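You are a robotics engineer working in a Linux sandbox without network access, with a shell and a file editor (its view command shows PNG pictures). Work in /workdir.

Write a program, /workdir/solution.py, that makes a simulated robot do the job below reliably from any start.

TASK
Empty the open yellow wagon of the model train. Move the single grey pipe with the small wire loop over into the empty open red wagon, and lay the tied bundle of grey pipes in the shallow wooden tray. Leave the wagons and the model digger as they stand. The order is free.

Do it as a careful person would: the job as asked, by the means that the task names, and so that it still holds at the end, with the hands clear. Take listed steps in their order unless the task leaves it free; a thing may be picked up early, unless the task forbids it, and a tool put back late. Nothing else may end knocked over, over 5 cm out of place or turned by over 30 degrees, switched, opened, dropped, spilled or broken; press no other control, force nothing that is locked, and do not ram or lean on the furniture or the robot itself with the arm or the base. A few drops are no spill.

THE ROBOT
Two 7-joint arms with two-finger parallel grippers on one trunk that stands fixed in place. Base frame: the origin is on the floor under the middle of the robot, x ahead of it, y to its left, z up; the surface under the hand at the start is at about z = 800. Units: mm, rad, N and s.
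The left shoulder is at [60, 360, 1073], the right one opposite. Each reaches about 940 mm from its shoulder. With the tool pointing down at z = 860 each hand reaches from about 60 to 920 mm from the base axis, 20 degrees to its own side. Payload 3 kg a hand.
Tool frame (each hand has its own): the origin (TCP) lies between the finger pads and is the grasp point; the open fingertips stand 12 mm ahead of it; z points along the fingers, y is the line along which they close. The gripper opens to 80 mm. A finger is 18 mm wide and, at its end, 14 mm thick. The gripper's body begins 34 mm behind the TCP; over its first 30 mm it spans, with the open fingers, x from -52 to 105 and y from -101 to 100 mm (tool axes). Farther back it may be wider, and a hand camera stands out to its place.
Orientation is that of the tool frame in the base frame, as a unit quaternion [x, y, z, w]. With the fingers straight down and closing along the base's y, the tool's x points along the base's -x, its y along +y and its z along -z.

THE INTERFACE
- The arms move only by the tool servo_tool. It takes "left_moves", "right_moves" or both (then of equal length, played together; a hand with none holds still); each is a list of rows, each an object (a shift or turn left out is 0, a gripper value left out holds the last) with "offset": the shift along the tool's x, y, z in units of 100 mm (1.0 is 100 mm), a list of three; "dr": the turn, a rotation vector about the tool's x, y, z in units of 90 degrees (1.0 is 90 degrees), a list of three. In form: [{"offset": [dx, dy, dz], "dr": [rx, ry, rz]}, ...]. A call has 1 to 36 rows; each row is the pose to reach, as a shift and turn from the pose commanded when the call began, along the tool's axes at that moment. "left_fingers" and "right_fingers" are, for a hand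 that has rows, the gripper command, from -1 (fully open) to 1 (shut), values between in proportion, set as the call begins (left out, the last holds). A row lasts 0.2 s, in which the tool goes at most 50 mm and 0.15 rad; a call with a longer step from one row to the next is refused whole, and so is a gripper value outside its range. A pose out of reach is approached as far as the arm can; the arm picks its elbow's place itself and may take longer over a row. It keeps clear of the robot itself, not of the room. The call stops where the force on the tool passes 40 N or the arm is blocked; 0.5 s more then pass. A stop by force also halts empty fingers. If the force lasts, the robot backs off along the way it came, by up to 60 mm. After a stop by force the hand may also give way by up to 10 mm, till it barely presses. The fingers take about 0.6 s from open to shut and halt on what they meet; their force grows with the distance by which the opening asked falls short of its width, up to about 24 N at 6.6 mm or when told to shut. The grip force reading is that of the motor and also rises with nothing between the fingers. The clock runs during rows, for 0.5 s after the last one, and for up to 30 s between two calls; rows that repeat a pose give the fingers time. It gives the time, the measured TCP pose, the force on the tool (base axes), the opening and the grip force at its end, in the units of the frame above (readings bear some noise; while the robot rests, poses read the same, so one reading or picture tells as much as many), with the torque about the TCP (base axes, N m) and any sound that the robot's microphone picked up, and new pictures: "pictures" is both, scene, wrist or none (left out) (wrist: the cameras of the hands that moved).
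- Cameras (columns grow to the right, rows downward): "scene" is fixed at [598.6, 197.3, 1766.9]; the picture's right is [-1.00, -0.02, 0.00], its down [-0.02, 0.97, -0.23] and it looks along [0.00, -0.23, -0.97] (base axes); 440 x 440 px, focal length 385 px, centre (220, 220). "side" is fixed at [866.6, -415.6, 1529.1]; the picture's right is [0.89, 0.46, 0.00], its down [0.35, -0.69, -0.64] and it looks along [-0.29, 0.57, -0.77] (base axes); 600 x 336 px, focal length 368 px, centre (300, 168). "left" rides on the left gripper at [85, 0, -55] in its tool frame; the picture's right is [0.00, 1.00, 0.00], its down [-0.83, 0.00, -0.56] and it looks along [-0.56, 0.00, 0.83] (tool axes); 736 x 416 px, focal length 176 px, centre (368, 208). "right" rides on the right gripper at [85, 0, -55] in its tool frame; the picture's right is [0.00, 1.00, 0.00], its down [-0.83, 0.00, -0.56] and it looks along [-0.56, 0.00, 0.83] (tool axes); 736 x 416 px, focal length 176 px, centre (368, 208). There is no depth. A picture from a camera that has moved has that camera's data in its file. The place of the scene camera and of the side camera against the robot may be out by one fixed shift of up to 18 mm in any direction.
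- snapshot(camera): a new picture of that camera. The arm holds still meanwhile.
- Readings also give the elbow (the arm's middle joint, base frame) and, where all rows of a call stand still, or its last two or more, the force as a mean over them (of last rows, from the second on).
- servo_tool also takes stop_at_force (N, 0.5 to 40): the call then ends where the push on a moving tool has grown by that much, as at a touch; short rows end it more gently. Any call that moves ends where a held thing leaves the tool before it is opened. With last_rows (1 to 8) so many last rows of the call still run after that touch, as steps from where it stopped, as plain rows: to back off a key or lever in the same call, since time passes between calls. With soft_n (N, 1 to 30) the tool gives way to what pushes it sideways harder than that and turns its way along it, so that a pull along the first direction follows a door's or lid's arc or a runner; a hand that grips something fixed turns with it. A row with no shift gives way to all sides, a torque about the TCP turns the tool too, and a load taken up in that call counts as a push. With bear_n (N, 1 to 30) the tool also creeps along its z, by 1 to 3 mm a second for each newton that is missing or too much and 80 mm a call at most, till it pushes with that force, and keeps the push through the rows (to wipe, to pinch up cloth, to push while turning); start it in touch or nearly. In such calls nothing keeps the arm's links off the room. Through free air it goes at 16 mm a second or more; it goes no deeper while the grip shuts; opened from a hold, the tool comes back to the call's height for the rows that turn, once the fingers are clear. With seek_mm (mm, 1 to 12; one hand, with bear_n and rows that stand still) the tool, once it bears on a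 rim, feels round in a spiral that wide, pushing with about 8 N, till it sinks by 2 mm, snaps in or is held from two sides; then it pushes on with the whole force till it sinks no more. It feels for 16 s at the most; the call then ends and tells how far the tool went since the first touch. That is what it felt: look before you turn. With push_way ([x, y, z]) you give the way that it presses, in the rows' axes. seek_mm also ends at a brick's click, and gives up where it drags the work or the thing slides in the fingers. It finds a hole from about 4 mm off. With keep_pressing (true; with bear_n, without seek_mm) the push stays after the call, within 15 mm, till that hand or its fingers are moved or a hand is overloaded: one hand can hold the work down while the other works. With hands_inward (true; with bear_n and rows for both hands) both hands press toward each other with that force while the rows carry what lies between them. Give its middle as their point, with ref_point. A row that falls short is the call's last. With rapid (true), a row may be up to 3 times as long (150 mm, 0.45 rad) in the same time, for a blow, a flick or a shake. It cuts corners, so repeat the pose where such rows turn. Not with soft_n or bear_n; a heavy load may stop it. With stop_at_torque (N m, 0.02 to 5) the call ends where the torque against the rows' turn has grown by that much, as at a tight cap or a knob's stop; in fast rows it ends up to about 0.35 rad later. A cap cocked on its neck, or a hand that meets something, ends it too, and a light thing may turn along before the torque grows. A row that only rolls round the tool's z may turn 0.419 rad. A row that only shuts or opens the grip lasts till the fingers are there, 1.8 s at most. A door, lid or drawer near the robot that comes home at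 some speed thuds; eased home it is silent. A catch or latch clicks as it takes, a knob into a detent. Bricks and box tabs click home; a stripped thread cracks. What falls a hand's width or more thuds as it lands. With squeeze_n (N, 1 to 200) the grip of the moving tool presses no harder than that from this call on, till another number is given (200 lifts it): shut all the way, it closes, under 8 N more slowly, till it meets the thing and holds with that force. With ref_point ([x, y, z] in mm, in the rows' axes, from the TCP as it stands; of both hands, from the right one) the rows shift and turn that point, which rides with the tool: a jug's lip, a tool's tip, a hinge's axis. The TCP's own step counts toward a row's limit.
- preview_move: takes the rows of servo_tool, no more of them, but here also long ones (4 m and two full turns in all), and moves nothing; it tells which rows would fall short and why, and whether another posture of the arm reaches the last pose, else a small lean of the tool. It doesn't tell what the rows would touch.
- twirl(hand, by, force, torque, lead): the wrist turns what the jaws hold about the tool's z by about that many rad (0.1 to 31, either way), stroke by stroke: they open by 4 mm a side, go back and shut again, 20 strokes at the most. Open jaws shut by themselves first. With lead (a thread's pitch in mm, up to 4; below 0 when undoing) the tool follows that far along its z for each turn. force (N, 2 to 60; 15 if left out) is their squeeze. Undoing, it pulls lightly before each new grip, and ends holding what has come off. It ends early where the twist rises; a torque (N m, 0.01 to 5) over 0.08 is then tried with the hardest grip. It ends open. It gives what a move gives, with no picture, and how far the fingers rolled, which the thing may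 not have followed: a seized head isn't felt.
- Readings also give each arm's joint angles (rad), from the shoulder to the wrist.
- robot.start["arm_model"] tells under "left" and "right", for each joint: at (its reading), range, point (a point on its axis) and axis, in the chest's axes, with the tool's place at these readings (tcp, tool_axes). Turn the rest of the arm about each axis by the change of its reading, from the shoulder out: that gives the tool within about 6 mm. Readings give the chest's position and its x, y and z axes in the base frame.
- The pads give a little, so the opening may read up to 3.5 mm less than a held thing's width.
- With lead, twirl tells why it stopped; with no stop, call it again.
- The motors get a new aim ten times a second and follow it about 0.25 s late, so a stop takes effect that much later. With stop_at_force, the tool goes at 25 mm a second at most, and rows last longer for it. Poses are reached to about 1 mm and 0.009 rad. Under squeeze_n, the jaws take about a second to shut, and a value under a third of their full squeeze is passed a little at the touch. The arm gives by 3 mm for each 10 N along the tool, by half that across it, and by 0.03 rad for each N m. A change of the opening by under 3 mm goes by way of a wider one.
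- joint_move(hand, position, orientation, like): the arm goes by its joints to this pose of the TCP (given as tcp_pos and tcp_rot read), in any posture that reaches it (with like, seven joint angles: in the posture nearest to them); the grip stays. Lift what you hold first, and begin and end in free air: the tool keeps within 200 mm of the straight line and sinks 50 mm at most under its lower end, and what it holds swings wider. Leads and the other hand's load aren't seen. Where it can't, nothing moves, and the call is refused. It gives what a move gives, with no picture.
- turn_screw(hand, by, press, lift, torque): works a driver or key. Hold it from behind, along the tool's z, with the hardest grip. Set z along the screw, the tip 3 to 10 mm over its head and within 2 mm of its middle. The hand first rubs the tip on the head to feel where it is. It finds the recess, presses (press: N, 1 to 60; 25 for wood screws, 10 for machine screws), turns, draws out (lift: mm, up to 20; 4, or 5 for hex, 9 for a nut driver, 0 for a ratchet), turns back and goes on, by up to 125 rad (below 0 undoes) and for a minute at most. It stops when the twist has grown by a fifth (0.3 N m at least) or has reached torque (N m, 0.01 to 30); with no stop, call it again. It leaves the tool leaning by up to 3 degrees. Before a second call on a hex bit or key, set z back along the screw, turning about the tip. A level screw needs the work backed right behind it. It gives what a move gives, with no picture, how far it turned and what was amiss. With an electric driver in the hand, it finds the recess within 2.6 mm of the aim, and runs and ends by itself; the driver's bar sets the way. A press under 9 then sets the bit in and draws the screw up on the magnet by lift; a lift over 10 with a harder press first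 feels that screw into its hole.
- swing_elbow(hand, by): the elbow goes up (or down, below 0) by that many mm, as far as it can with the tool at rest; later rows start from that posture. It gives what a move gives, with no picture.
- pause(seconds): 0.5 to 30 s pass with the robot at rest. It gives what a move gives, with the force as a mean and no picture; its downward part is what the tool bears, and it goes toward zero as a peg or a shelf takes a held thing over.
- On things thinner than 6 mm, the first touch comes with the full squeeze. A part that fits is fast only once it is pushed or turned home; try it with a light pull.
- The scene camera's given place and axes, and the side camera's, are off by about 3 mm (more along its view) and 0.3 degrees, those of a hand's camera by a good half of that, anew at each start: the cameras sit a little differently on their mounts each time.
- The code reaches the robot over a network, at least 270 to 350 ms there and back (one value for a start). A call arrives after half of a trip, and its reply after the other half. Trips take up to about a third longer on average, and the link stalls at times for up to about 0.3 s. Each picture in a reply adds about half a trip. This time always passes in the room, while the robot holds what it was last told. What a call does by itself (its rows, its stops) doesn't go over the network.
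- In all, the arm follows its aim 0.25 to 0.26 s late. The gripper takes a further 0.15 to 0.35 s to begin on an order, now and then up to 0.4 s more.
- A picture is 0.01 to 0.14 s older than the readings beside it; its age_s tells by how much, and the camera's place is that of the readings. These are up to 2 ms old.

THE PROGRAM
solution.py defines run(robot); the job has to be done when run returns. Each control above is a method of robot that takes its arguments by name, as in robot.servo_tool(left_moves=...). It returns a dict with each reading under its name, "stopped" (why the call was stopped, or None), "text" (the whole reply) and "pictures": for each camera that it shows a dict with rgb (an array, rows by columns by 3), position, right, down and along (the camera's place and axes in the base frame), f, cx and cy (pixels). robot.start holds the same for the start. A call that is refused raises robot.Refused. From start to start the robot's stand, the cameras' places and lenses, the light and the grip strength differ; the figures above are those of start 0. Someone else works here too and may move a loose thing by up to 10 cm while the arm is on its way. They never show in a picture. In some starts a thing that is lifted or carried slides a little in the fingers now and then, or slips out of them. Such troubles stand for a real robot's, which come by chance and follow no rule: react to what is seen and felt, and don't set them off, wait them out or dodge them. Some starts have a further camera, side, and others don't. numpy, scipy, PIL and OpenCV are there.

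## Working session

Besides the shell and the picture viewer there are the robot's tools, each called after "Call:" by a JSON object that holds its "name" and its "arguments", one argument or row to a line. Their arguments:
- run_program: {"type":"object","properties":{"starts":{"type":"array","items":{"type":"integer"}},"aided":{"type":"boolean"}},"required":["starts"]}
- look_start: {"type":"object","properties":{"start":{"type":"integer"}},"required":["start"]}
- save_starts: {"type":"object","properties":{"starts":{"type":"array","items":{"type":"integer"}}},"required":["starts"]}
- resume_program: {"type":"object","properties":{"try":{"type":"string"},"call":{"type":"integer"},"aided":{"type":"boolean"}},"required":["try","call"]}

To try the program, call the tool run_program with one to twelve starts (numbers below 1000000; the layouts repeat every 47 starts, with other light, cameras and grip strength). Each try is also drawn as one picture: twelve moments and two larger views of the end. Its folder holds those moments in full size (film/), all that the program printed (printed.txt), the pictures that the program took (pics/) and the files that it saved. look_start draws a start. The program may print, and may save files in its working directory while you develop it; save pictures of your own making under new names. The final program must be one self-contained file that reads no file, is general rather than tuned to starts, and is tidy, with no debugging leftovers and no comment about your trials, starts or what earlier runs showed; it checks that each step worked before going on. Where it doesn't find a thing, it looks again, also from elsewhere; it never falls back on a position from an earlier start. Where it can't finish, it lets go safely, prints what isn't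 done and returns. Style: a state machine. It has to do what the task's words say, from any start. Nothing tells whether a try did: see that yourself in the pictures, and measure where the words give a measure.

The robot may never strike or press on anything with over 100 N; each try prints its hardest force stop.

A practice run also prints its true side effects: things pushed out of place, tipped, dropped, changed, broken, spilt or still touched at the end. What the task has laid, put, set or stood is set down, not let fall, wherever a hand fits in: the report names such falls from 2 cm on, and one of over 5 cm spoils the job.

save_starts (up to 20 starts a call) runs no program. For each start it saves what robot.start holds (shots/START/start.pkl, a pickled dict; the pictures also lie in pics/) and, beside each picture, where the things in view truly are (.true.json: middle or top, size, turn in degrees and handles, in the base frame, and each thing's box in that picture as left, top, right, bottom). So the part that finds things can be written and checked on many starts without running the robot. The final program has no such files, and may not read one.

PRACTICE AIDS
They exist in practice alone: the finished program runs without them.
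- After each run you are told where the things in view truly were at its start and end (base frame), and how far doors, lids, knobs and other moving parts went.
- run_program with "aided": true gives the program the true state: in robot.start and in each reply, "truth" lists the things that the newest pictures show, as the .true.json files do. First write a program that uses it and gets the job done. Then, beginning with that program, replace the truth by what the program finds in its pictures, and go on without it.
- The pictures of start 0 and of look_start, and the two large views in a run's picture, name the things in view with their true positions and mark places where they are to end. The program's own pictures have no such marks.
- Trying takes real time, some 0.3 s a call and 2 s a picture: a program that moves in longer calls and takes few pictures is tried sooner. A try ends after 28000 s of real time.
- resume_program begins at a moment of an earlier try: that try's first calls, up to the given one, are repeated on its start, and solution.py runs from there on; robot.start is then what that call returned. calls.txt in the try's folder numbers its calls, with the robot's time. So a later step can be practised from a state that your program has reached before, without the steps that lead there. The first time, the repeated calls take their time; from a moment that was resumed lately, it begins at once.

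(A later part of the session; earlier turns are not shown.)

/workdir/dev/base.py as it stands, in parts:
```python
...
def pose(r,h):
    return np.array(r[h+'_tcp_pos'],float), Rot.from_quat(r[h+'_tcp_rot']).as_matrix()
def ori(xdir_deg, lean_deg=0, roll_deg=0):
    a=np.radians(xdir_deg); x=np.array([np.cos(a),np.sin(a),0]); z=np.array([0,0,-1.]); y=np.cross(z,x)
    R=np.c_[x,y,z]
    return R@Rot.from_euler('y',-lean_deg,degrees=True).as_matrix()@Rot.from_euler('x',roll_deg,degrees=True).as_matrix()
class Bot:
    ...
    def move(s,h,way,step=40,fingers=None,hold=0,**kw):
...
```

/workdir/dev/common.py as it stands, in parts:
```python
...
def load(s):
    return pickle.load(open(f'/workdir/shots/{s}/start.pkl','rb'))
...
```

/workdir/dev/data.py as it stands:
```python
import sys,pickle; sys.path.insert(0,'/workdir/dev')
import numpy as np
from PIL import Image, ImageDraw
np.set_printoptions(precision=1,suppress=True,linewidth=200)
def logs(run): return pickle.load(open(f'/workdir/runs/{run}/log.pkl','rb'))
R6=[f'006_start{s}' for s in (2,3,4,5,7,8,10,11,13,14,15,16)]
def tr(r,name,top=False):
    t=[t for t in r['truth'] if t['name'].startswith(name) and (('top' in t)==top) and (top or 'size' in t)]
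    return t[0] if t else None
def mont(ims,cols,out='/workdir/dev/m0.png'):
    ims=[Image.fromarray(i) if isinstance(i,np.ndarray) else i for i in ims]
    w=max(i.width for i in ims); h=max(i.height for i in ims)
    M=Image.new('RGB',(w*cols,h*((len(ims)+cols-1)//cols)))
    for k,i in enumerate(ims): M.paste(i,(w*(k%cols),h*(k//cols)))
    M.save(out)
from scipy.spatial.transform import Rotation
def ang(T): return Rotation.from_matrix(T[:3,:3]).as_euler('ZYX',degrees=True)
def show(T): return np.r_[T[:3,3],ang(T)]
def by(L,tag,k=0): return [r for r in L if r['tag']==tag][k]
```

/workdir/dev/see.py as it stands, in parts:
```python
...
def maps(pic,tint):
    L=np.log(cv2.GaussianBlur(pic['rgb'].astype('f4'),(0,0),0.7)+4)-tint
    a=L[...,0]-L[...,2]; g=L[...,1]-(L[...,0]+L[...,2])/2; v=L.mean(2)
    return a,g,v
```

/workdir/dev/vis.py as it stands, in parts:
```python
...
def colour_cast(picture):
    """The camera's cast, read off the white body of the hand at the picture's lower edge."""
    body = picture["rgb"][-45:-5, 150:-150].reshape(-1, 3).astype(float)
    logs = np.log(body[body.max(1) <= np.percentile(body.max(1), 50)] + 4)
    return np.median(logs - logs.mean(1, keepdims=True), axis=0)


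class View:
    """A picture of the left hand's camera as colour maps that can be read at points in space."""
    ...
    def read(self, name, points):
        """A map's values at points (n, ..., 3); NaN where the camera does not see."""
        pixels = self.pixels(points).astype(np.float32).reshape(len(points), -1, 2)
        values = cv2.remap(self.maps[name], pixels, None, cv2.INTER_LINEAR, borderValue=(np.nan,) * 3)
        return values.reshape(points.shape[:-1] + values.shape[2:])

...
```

```bash
cd /workdir; python3 - <<'E'
import sys; sys.path.insert(0,'dev')
from common import *
np.set_printoptions(precision=2,suppress=True)
for h in ('left','right'):
    P=np.array([load(s)[h+'_tcp_pos'] for s in range(36)]); Q=np.array([load(s)[h+'_tcp_rot'] for s in range(36)]); print(h,P.min(0),P.max(0),np.abs(Q).min(0),np.abs(Q).max(0))
E
cat > dev/stereo_body.py <<'E'
import builtins
_f=open('out.txt','w')
def print(*a): builtins.print(*a,file=_f,flush=True)
def run(robot):
    b=Bot(robot); LOG=[]
    def mv(way,h='left',tag='',**kw):
        r=b.move(h,way,**kw)
        if r.get('pictures'):
            r['tag']=tag; LOG.append(r); pickle.dump(LOG,open('log.pkl','wb'))
        return r
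    p,_=pose(b.last,'right')
    mv([((400,p[1],1100),ori(180)),((400,-480,1100),ori(180))],h='right')
    r=mv([((450,200,1100),ori(180))],pictures='wrist',tag='S0',hold=1)
    r=mv([((450,0,1100),ori(180))],pictures='wrist',tag='S1',hold=1)
    w=np.array([t for t in r['truth'] if t['name']=='red wagon bed'][0]['top'])
    for k,dy in enumerate((0,50,100,150,200,250,300)):
        mv([((w[0]-190,w[1]+dy,1060),ori(180,25))],pictures='wrist',tag=f'T{k}',hold=1)
E
cat dev/base.py dev/stereo_body.py > solution.py
```

```text
left [ 328.5  197.3 1009. ] [ 648.6  683.  1111.1] [0. 1. 0. 0.] [0. 1. 0. 0.]
right [ 474.1 -307.  1002.3] [ 658.3  -94.9 1108.7] [0. 1. 0. 0.] [0. 1. 0. 0.]
```

Call:
{"name": "run_program", "arguments": {
  "starts": [0,5,7,14],
  "aided": true
}}

```text
start 0: the program ran to its end; ended at 19 s after 10 calls; force stops 0; side effects: none; picture: runs/011_start0/film.png
truly, at the start (base frame, mm): pipe with the small wire loop middle [763.0, 245.0, 871.0], turned -90.0 degrees; red wagon bed top [744.0, -76.0, 852.0], turned -90.0 degrees; tied bundle of pipes middle [727.0, 233.0, 872.0], turned -90.0 degrees; pipe tray top [500.0, -100.0, 803.0], turned -90.0 degrees; pipe tray middle [500.0, -100.0, 810.0], turned -90.0 degrees; lifting hook middle [758.0, -57.0, 983.0], turned to -0.0 degrees (shut 0.0, open 70.0); bucket link middle [770.0, -60.0, 1012.0], turned to 0.0 degrees (shut 0.0, open 80.0); brown digger bucket middle [781.0, -63.0, 969.0], turned -117.0 degrees; digger coupler middle [777.0, -61.0, 996.0], turned to -0.0 degrees (shut 0.0, open 22.0); bucket rocker middle [782.0, -63.0, 1019.0], turned to -0.0 degrees (shut 0.0, open 80.0); red wagon coupling loop middle [744.0, -222.0, 833.0], turned to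 -0.0 degrees (shut 0.0, open 50.0); red wagon middle [744.0, -75.0, 840.0], turned -90.0 degrees; red wagon second wheelset middle [744.0, -138.0, 823.0], turned to 0.0 degrees (shut 0.0, open 360.0); red wagon first wheelset middle [744.0, -191.0, 823.0], turned to 0.0 degrees (shut 0.0, open 360.0); servo push rod middle [800.0, -82.0, 1043.0], turned to 0.0 degrees (shut 0.0, open 80.0); yellow wagon fourth wheelset middle [744.0, 341.0, 823.0], turned to -0.0 degrees (shut 0.0, open 360.0)
truly, at the end (base frame, mm): pipe with the small wire loop middle [763.0, 245.0, 871.0], turned -90.0 degrees; red wagon bed top [744.0, -76.0, 852.0], turned -90.0 degrees; tied bundle of pipes middle [727.0, 233.0, 872.0], turned -90.0 degrees; pipe tray top [500.0, -100.0, 803.0], turned -90.0 degrees; yellow wagon middle [744.0, 228.0, 840.0], turned -90.0 degrees; yellow wagon second wheelset middle [744.0, 165.0, 823.0], turned to -0.0 degrees (shut 0.0, open 360.0); yellow wagon third wheelset middle [744.0, 289.0, 823.0], turned to -0.0 degrees (shut 0.0, open 360.0); yellow wagon first wheelset middle [744.0, 112.0, 823.0], turned to -0.0 degrees (shut 0.0, open 360.0); yellow wagon fourth wheelset middle [744.0, 341.0, 823.0], turned to -0.0 degrees (shut 0.0, open 360.0); model yard hut middle [841.0, 264.0, 875.0], turned -90.0 degrees; red wagon fourth wheelset middle [744.0, 38.0, 823.0], turned to 0.0 degrees (shut 0.0, open 360.0); bucket link middle [770.0, -60.0, 1012.0], turned to 0.0 degrees (shut 0.0, open 80.0); digger coupler middle [777.0, -61.0, 996.0], turned to -0.0 degrees (shut 0.0, open 22.0); bucket rocker middle [782.0, -63.0, 1019.0], turned to -0.0 degrees (shut 0.0, open 80.0); brown digger bucket middle [781.0, -63.0, 969.0], turned -117.0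 degrees; red wagon third wheelset middle [744.0, -14.0, 823.0], turned to 0.0 degrees (shut 0.0, open 360.0)
truly, parts that move: lifting hook turns from 0 (shut) to 70 (open) degrees: -0 at the start, -0 to -0 on the way, -0 at the end; bucket link turns from 0 (shut) to 80 (open) degrees: 0 at the start, 0 to 0 on the way, 0 at the end; digger coupler turns from 0 (shut) to 22 (open) degrees: -0 at the start, -0 to -0 on the way, -0 at the end; bucket rocker turns from 0 (shut) to 80 (open) degrees: -0 at the start, -0 to -0 on the way, -0 at the end; red wagon coupling loop turns from 0 (shut) to 50 (open) degrees: -0 at the start, -0 to -0 on the way, -0 at the end; red wagon second wheelset turns from 0 (shut) to 360 (open) degrees: 0 at the start, 0 to 0 on the way, 0 at the end; red wagon first wheelset turns from 0 (shut) to 360 (open) degrees: 0 at the start, 0 to 0 on the way, 0 at the end; servo push rod turns from 0 (shut) to 80 (open) degrees: 0 at the start, 0 to 0 on the way, 0 at the end

start 5: the program ran to its end; ended at 20 s after 10 calls; force stops 0; side effects: none; picture: runs/011_start5/film.png
truly, at the start (base frame, mm): pipe with the small wire loop middle [663.0, 195.0, 871.0], turned -90.0 degrees; red wagon bed top [644.0, -126.0, 852.0], turned -90.0 degrees; tied bundle of pipes middle [627.0, 183.0, 872.0], turned -90.0 degrees; pipe tray top [400.0, -150.0, 803.0], turned -90.0 degrees; bucket link middle [670.0, -110.0, 1012.0], turned to 0.0 degrees (shut 0.0, open 80.0); lifting hook middle [658.0, -107.0, 983.0], turned to -0.0 degrees (shut 0.0, open 70.0); bucket rocker middle [682.0, -113.0, 1019.0], turned to -0.0 degrees (shut 0.0, open 80.0); servo push rod middle [700.0, -132.0, 1043.0], turned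 to 0.0 degrees (shut 0.0, open 80.0); digger coupler middle [677.0, -111.0, 996.0], turned to -0.0 degrees (shut 0.0, open 22.0); brown digger bucket middle [681.0, -113.0, 969.0], turned -117.0 degrees; servo horn middle [721.0, -136.0, 1061.0], turned to -0.0 degrees (shut 0.0, open 80.0); digger stick middle [721.0, -123.0, 1053.0], turned to -0.0 degrees (shut 0.0, open 28.0); stick push rod middle [756.0, -130.0, 1073.0], turned to 0.0 degrees (shut 0.0, open 80.0); digger boom middle [767.0, -134.0, 991.0], turned to 20.0 degrees (shut 0.0, open 24.0); red wagon middle [644.0, -125.0, 840.0], turned -90.0 degrees; red wagon coupling loop middle [644.0, -271.0, 833.0], turned to -0.0 degrees (shut 0.0, open 50.0)
truly, at the end (base frame, mm): pipe with the small wire loop middle [663.0, 195.0, 871.0], turned -90.0 degrees; red wagon bed top [644.0, -126.0, 852.0], turned -90.0 degrees; tied bundle of pipes middle [627.0, 183.0, 872.0], turned -90.0 degrees; pipe tray top [400.0, -150.0, 803.0], turned -90.0 degrees; yellow wagon middle [644.0, 178.0, 840.0], turned -90.0 degrees; yellow wagon second wheelset middle [644.0, 115.0, 823.0], turned to -0.0 degrees (shut 0.0, open 360.0); yellow wagon third wheelset middle [644.0, 239.0, 823.0], turned to -0.0 degrees (shut 0.0, open 360.0); yellow wagon first wheelset middle [644.0, 62.0, 823.0], turned to -0.0 degrees (shut 0.0, open 360.0); yellow wagon fourth wheelset middle [644.0, 291.0, 823.0], turned to -0.0 degrees (shut 0.0, open 360.0); yellow wagon coupling loop middle [644.0, 32.0, 833.0], turned to -0.0 degrees (shut 0.0, open 50.0); model yard hut middle [741.0, 214.0, 875.0], turned -90.0 degrees; red wagon fourth wheelset middle [644.0, -12.0, 823.0], turned to 0.0 degrees (shut 0.0, open 360.0);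 lifting hook middle [658.0, -107.0, 983.0], turned to -0.0 degrees (shut 0.0, open 70.0); bucket link middle [670.0, -110.0, 1012.0], turned to 0.0 degrees (shut 0.0, open 80.0); digger coupler middle [677.0, -111.0, 996.0], turned to -0.0 degrees (shut 0.0, open 22.0); bucket rocker middle [682.0, -113.0, 1019.0], turned to -0.0 degrees (shut 0.0, open 80.0)
truly, parts that move: bucket link turns from 0 (shut) to 80 (open) degrees: 0 at the start, 0 to 0 on the way, 0 at the end; lifting hook turns from 0 (shut) to 70 (open) degrees: -0 at the start, -0 to -0 on the way, -0 at the end; bucket rocker turns from 0 (shut) to 80 (open) degrees: -0 at the start, -0 to -0 on the way, -0 at the end; servo push rod turns from 0 (shut) to 80 (open) degrees: 0 at the start, 0 to 0 on the way, 0 at the end; digger coupler turns from 0 (shut) to 22 (open) degrees: -0 at the start, -0 to -0 on the way, -0 at the end; servo horn turns from 0 (shut) to 80 (open) degrees: -0 at the start, -0 to -0 on the way, -0 at the end; digger stick turns from 0 (shut) to 28 (open) degrees: -0 at the start, -0 to -0 on the way, -0 at the end; stick push rod turns from 0 (shut) to 80 (open) degrees: 0 at the start, 0 to 0 on the way, 0 at the end

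start 7: the program ran to its end; ended at 19 s after 10 calls; force stops 0; side effects: none; picture: runs/011_start7/film.png
truly, at the start (base frame, mm): pipe with the small wire loop middle [763.0, 195.0, 871.0], turned -90.0 degrees; red wagon bed top [744.0, -126.0, 852.0], turned -90.0 degrees; tied bundle of pipes middle [727.0, 183.0, 872.0], turned -90.0 degrees; pipe tray top [500.0, -150.0, 803.0], turned -90.0 degrees; servo push rod middle [800.0, -132.0, 1043.0], turned to 0.0 degrees (shut 0.0, open 80.0); bucket link middle [770.0, -110.0, 1012.0], turned to 0.0 degrees (shut 0.0, open 80.0); bucket rocker middle [782.0, -113.0, 1019.0], turned to -0.0 degrees (shut 0.0, open 80.0); lifting hook middle [758.0, -107.0, 983.0], turned to -0.0 degrees (shut 0.0, open 70.0); digger coupler middle [777.0, -111.0, 996.0], turned to -0.0 degrees (shut 0.0, open 22.0); yellow wagon fourth wheelset middle [744.0, 291.0, 823.0], turned to -0.0 degrees (shut 0.0, open 360.0); digger stick middle [821.0, -123.0, 1053.0], turned to -0.0 degrees (shut 0.0, open 28.0); yellow wagon third wheelset middle [744.0, 239.0, 823.0], turned to -0.0 degrees (shut 0.0, open 360.0); brown digger bucket middle [781.0, -113.0, 969.0], turned -117.0 degrees; yellow wagon middle [744.0, 178.0, 840.0], turned -90.0 degrees; red wagon coupling loop middle [744.0, -272.0, 833.0], turned to -0.0 degrees (shut 0.0, open 50.0); red wagon first wheelset middle [744.0, -241.0, 823.0], turned to 0.0 degrees (shut 0.0, open 360.0)
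truly, at the end (base frame, mm): pipe with the small wire loop middle [763.0, 195.0, 871.0], turned -90.0 degrees; red wagon bed top [744.0, -126.0, 852.0], turned -90.0 degrees; tied bundle of pipes middle [727.0, 183.0, 872.0], turned -90.0 degrees; pipe tray top [500.0, -150.0, 803.0], turned -90.0 degrees; yellow wagon middle [744.0, 178.0, 840.0], turned -90.0 degrees; yellow wagon second wheelset middle [744.0, 115.0, 823.0], turned to -0.0 degrees (shut 0.0, open 360.0); yellow wagon third wheelset middle [744.0, 239.0, 823.0], turned to -0.0 degrees (shut 0.0, open 360.0); yellow wagon first wheelset middle [744.0, 62.0, 823.0], turned to -0.0 degrees (shut 0.0, open 360.0); yellow wagon fourth wheelset middle [744.0, 291.0, 823.0], turned to -0.0 degrees (shut 0.0, open 360.0); model yard hut middle [841.0, 214.0, 875.0], turned -90.0 degrees; red wagon fourth wheelset middle [744.0, -12.0, 823.0], turned to 0.0 degrees (shut 0.0, open 360.0); bucket link middle [770.0, -110.0, 1012.0], turned to 0.0 degrees (shut 0.0, open 80.0); digger coupler middle [777.0, -111.0, 996.0], turned to -0.0 degrees (shut 0.0, open 22.0); bucket rocker middle [782.0, -113.0, 1019.0], turned to -0.0 degrees (shut 0.0, open 80.0); brown digger bucket middle [781.0, -113.0, 969.0], turned -117.0 degrees; red wagon third wheelset middle [744.0, -64.0, 823.0], turned to 0.0 degrees (shut 0.0, open 360.0)
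truly, parts that move: servo push rod turns from 0 (shut) to 80 (open) degrees: 0 at the start, 0 to 0 on the way, 0 at the end; bucket link turns from 0 (shut) to 80 (open) degrees: 0 at the start, 0 to 0 on the way, 0 at the end; bucket rocker turns from 0 (shut) to 80 (open) degrees: -0 at the start, -0 to -0 on the way, -0 at the end; lifting hook turns from 0 (shut) to 70 (open) degrees: -0 at the start, -0 to -0 on the way, -0 at the end; digger coupler turns from 0 (shut) to 22 (open) degrees: -0 at the start, -0 to -0 on the way, -0 at the end; yellow wagon fourth wheelset turns from 0 (shut) to 360 (open) degrees: -0 at the start, -0 to -0 on the way, -0 at the end; digger stick turns from 0 (shut) to 28 (open) degrees: -0 at the start, -0 to -0 on the way, -0 at the end; yellow wagon third wheelset turns from 0 (shut) to 360 (open) degrees: -0 at the start, -0 to -0 on the way, -0 at the end

start 14: the program ran to its end; ended at 20 s after 10 calls; force stops 0; side effects: none; picture: runs/011_start14/film.png
truly, at the start (base frame, mm): pipe with the small wire loop middle [663.0, 245.0, 871.0], turned -90.0 degrees; red wagon bed top [644.0, -76.0, 852.0], turned -90.0 degrees; tied bundle of pipes middle [627.0, 233.0, 872.0], turned -90.0 degrees; pipe tray top [400.0, -100.0, 803.0], turned -90.0 degrees; servo push rod middle [700.0, -82.0, 1043.0], turned to 0.0 degrees (shut 0.0, open 80.0); bucket rocker middle [682.0, -63.0, 1019.0], turned to -0.0 degrees (shut 0.0, open 80.0); bucket link middle [670.0, -60.0, 1012.0], turned to 0.0 degrees (shut 0.0, open 80.0); digger coupler middle [677.0, -61.0, 996.0], turned to -0.0 degrees (shut 0.0, open 22.0); digger stick middle [721.0, -73.0, 1053.0], turned to -0.0 degrees (shut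 0.0, open 28.0); lifting hook middle [658.0, -57.0, 983.0], turned to -0.0 degrees (shut 0.0, open 70.0); brown digger bucket middle [681.0, -63.0, 969.0], turned -117.0 degrees; digger boom middle [767.0, -84.0, 991.0], turned to 20.0 degrees (shut 0.0, open 24.0); red wagon coupling loop middle [644.0, -221.0, 833.0], turned to -0.0 degrees (shut 0.0, open 50.0); red wagon first wheelset middle [644.0, -191.0, 823.0], turned to 0.0 degrees (shut 0.0, open 360.0); red wagon middle [644.0, -75.0, 840.0], turned -90.0 degrees; yellow wagon middle [644.0, 228.0, 840.0], turned -90.0 degrees
truly, at the end (base frame, mm): pipe with the small wire loop middle [663.0, 245.0, 871.0], turned -90.0 degrees; red wagon bed top [644.0, -76.0, 852.0], turned -90.0 degrees; tied bundle of pipes middle [627.0, 233.0, 872.0], turned -90.0 degrees; pipe tray top [400.0, -100.0, 803.0], turned -90.0 degrees; yellow wagon middle [644.0, 228.0, 840.0], turned -90.0 degrees; yellow wagon second wheelset middle [644.0, 165.0, 823.0], turned to -0.0 degrees (shut 0.0, open 360.0); yellow wagon third wheelset middle [644.0, 289.0, 823.0], turned to -0.0 degrees (shut 0.0, open 360.0); yellow wagon first wheelset middle [644.0, 112.0, 823.0], turned to -0.0 degrees (shut 0.0, open 360.0); yellow wagon fourth wheelset middle [644.0, 341.0, 823.0], turned to -0.0 degrees (shut 0.0, open 360.0); yellow wagon coupling loop middle [644.0, 82.0, 833.0], turned to -0.0 degrees (shut 0.0, open 50.0); model yard hut middle [741.0, 264.0, 875.0], turned -90.0 degrees; lifting hook middle [658.0, -57.0, 983.0], turned to -0.0 degrees (shut 0.0, open 70.0); red wagon fourth wheelset middle [644.0, 38.0, 823.0], turned to 0.0 degrees (shut 0.0, open 360.0); bucket link middle [670.0, -60.0, 1012.0], turned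 to 0.0 degrees (shut 0.0, open 80.0); green locomotive middle [644.0, -619.0, 871.0], turned -90.0 degrees; digger coupler middle [677.0, -61.0, 996.0], turned to -0.0 degrees (shut 0.0, open 22.0)
truly, parts that move: servo push rod turns from 0 (shut) to 80 (open) degrees: 0 at the start, 0 to 0 on the way, 0 at the end; bucket rocker turns from 0 (shut) to 80 (open) degrees: -0 at the start, -0 to -0 on the way, -0 at the end; bucket link turns from 0 (shut) to 80 (open) degrees: 0 at the start, 0 to 0 on the way, 0 at the end; digger coupler turns from 0 (shut) to 22 (open) degrees: -0 at the start, -0 to -0 on the way, -0 at the end; digger stick turns from 0 (shut) to 28 (open) degrees: -0 at the start, -0 to -0 on the way, -0 at the end; lifting hook turns from 0 (shut) to 70 (open) degrees: -0 at the start, -0 to -0 on the way, -0 at the end; digger boom turns from 0 (shut) to 24 (open) degrees: 20 at the start, 20 to 20 on the way, 20 at the end; red wagon coupling loop turns from 0 (shut) to 50 (open) degrees: -0 at the start, -0 to -0 on the way, -0 at the end
```

```bash
cd /workdir/dev; cat > st.py <<'E'
from vis import *
def standing_things(views, ceiling=330.0):
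    """Points on whatever stands up from the table, by matching each inner picture of a row with its neighbours."""
    found = []
    depths = 1 / np.linspace(1 / 170, 1 / 560, 90)
    for before, middle, after in zip(views, views[1:], views[2:]):
        rows, columns = np.mgrid[120:350, 168:568]
        rays = np.dstack([(np.dstack([columns, rows]) - middle.centre) / middle.focal, np.ones(rows.shape)]) @ middle.axes
        own = np.log(middle.maps["rgb"][rows, columns])
        costs = np.empty((2, len(depths)) + rows.shape, np.float32)
        for k, depth in enumerate(depths):
            for side, other in enumerate((before, after)):
                unlike = np.abs(np.log(other.read("rgb", middle.place + rays * depth)) - own).mean(2)
                costs[side, k] = cv2.blur(np.minimum(np.nan_to_num(unlike, nan=0.4), 0.4), (5, 5))
        picks = costs.argmin(1)
        both = costs.mean(0)
        best = both.argmin(0)
        far_off = np.abs(np.arange(len(depths))[:, None, None] - best) > 5
        sure = (np.abs(picks[0] - picks[1]) <= 3) & (both.min(0) < 0.6 * np.where(far_off, both, 1).min(0) - 0.015)
        sure &= (best > 0) & (best < len(depths) - 1)
        found.append((middle.place + rays * depths[best][..., None])[sure])
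    return found
E
cat > t5.py <<'E'
from data import *
from st import *
import time
from scipy.spatial import cKDTree
ims=[]
for s in (0,5,14):
    L=logs(f'011_start{s}'); cast=colour_cast(L[0]['pictures']['left']); V=[View(r,cast) for r in L[2:]]
    red=np.array(tr(L[2],'red wagon bed',True)['top']); t0=time.time()
    F=standing_things(V); print(time.time()-t0,[len(f) for f in F])
    P=np.concatenate(F); own=np.concatenate([[i]*len(f) for i,f in enumerate(F)])
    keep=sum((cKDTree(f).query(P,distance_upper_bound=5)[0]<5).astype(int) for f in F)>=2
    P=P[keep&(P[:,2]>870)]-[red[0],red[1],0]+[744,-76,0]; print(len(P))
    top=np.zeros((250,600,3),'u1'); side=np.zeros((250,600,3),'u1')
    P=P[np.argsort(P[:,2])]; col=cv2.applyColorMap(((P[:,2]-860)/160*255).clip(0,255).astype('u1')[:,None],cv2.COLORMAP_TURBO)[:,0,::-1]
    u=(P[:,1]+200).astype(int); v=(P[:,0]-680).astype(int); w=(1100-P[:,2]).astype(int); ok=(u>=0)&(u<600)&(v>=0)&(v<250)&(w>=0)
    top[v[ok],u[ok]]=col[ok]; ok&=P[:,0]<860; side[w[ok],u[ok]]=col[ok]
    for y in range(-200,400,50): cv2.putText(top,str(y),(y+200,10),0,.3,(255,255,255)); top[:15,y+200]=255
    for x in range(700,930,50): cv2.putText(top,str(x),(0,x-680),0,.3,(255,255,255))
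    for z in range(900,1100,50): cv2.putText(side,str(z),(0,1100-z),0,.3,(255,255,255))
    ims.append(np.hstack([top,side]))
ims.append(np.hstack([L[3]['pictures']['left']['rgb'][60:360,68:668],L[7]['pictures']['left']['rgb'][60:360,68:668]]))
mont(ims,1)
E
python3 t5.py
```

```text
8.740907430648804 [3316, 2387, 1100, 1460, 2465]
3196
6.944693565368652 [3743, 3214, 2475, 2958, 2321]
4257
6.747182607650757 [6170, 5002, 3366, 3759, 3118]
5228
```

View /workdir/dev/m0.png

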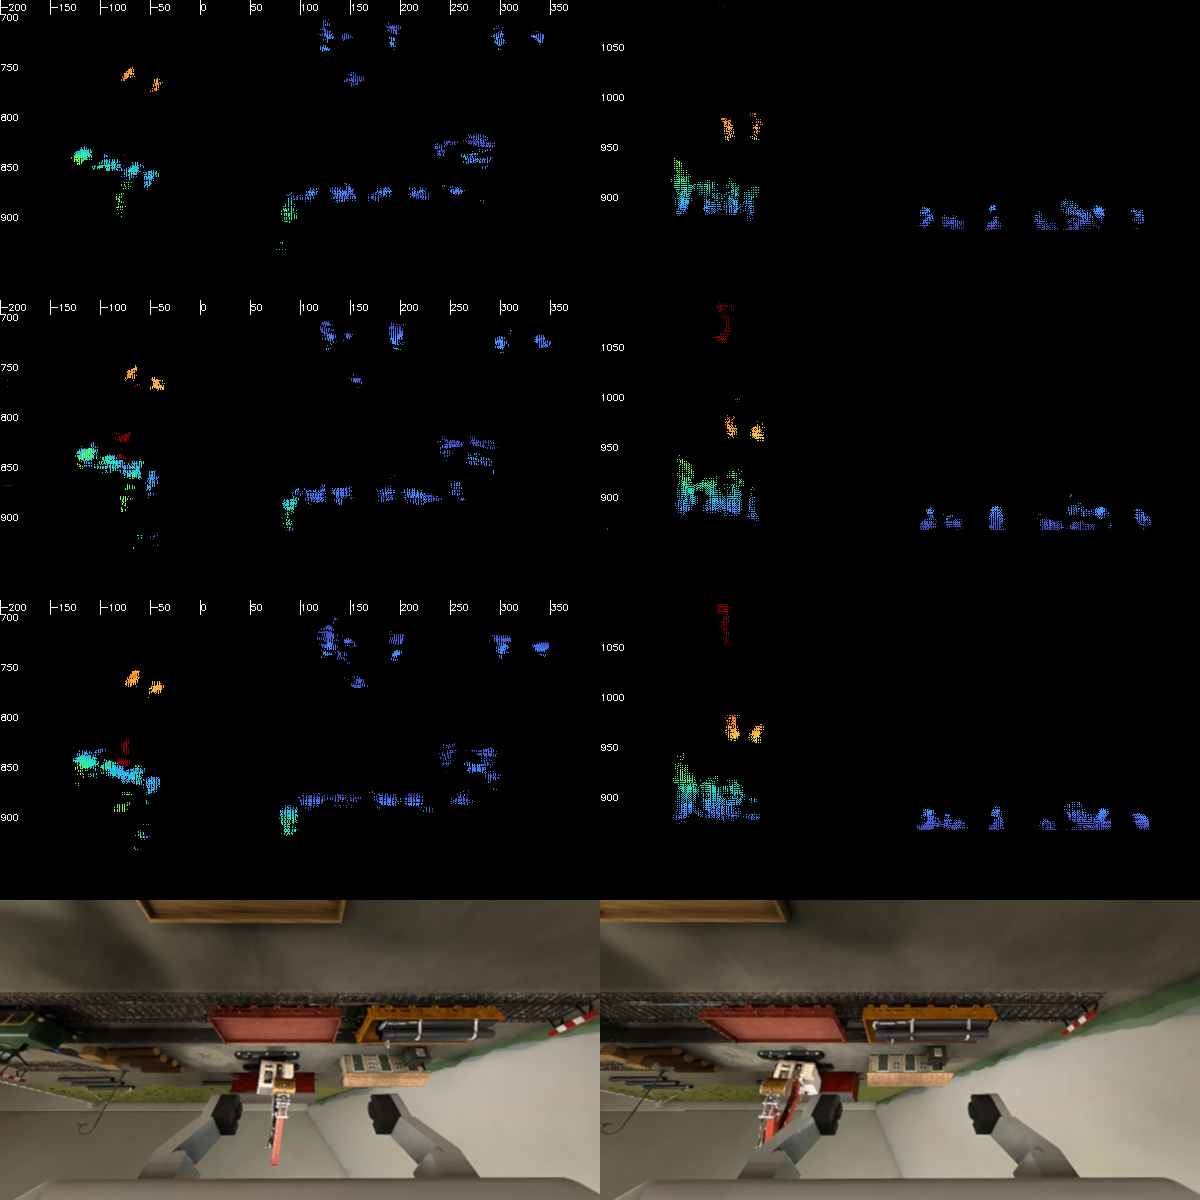

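```bash
cd /workdir/dev; sed -i 's/both.min(0) < 0.6 \* np.where(far_off, both, 1).min(0) - 0.015/both.min(0) < 0.9 * np.where(far_off, both, 1).min(0) - 0.006/; s/<= 3) &/<= 4) \&/' st.py; sed -i 's/^ims.append(np.hstack(\[L.*$//; s/for s in (0,5,14)/for s in (0,5,7,14)/' t5.py; python3 t5.py
```

```text
8.975560426712036 [12322, 10570, 8010, 8512, 11130]
11475
8.702379703521729 [11711, 10227, 9096, 10418, 9178]
11607
8.954808950424194 [13739, 10713, 11223, 8238, 9156]
11521
8.90589690208435 [15352, 12576, 9431, 10114, 8371]
10885
```

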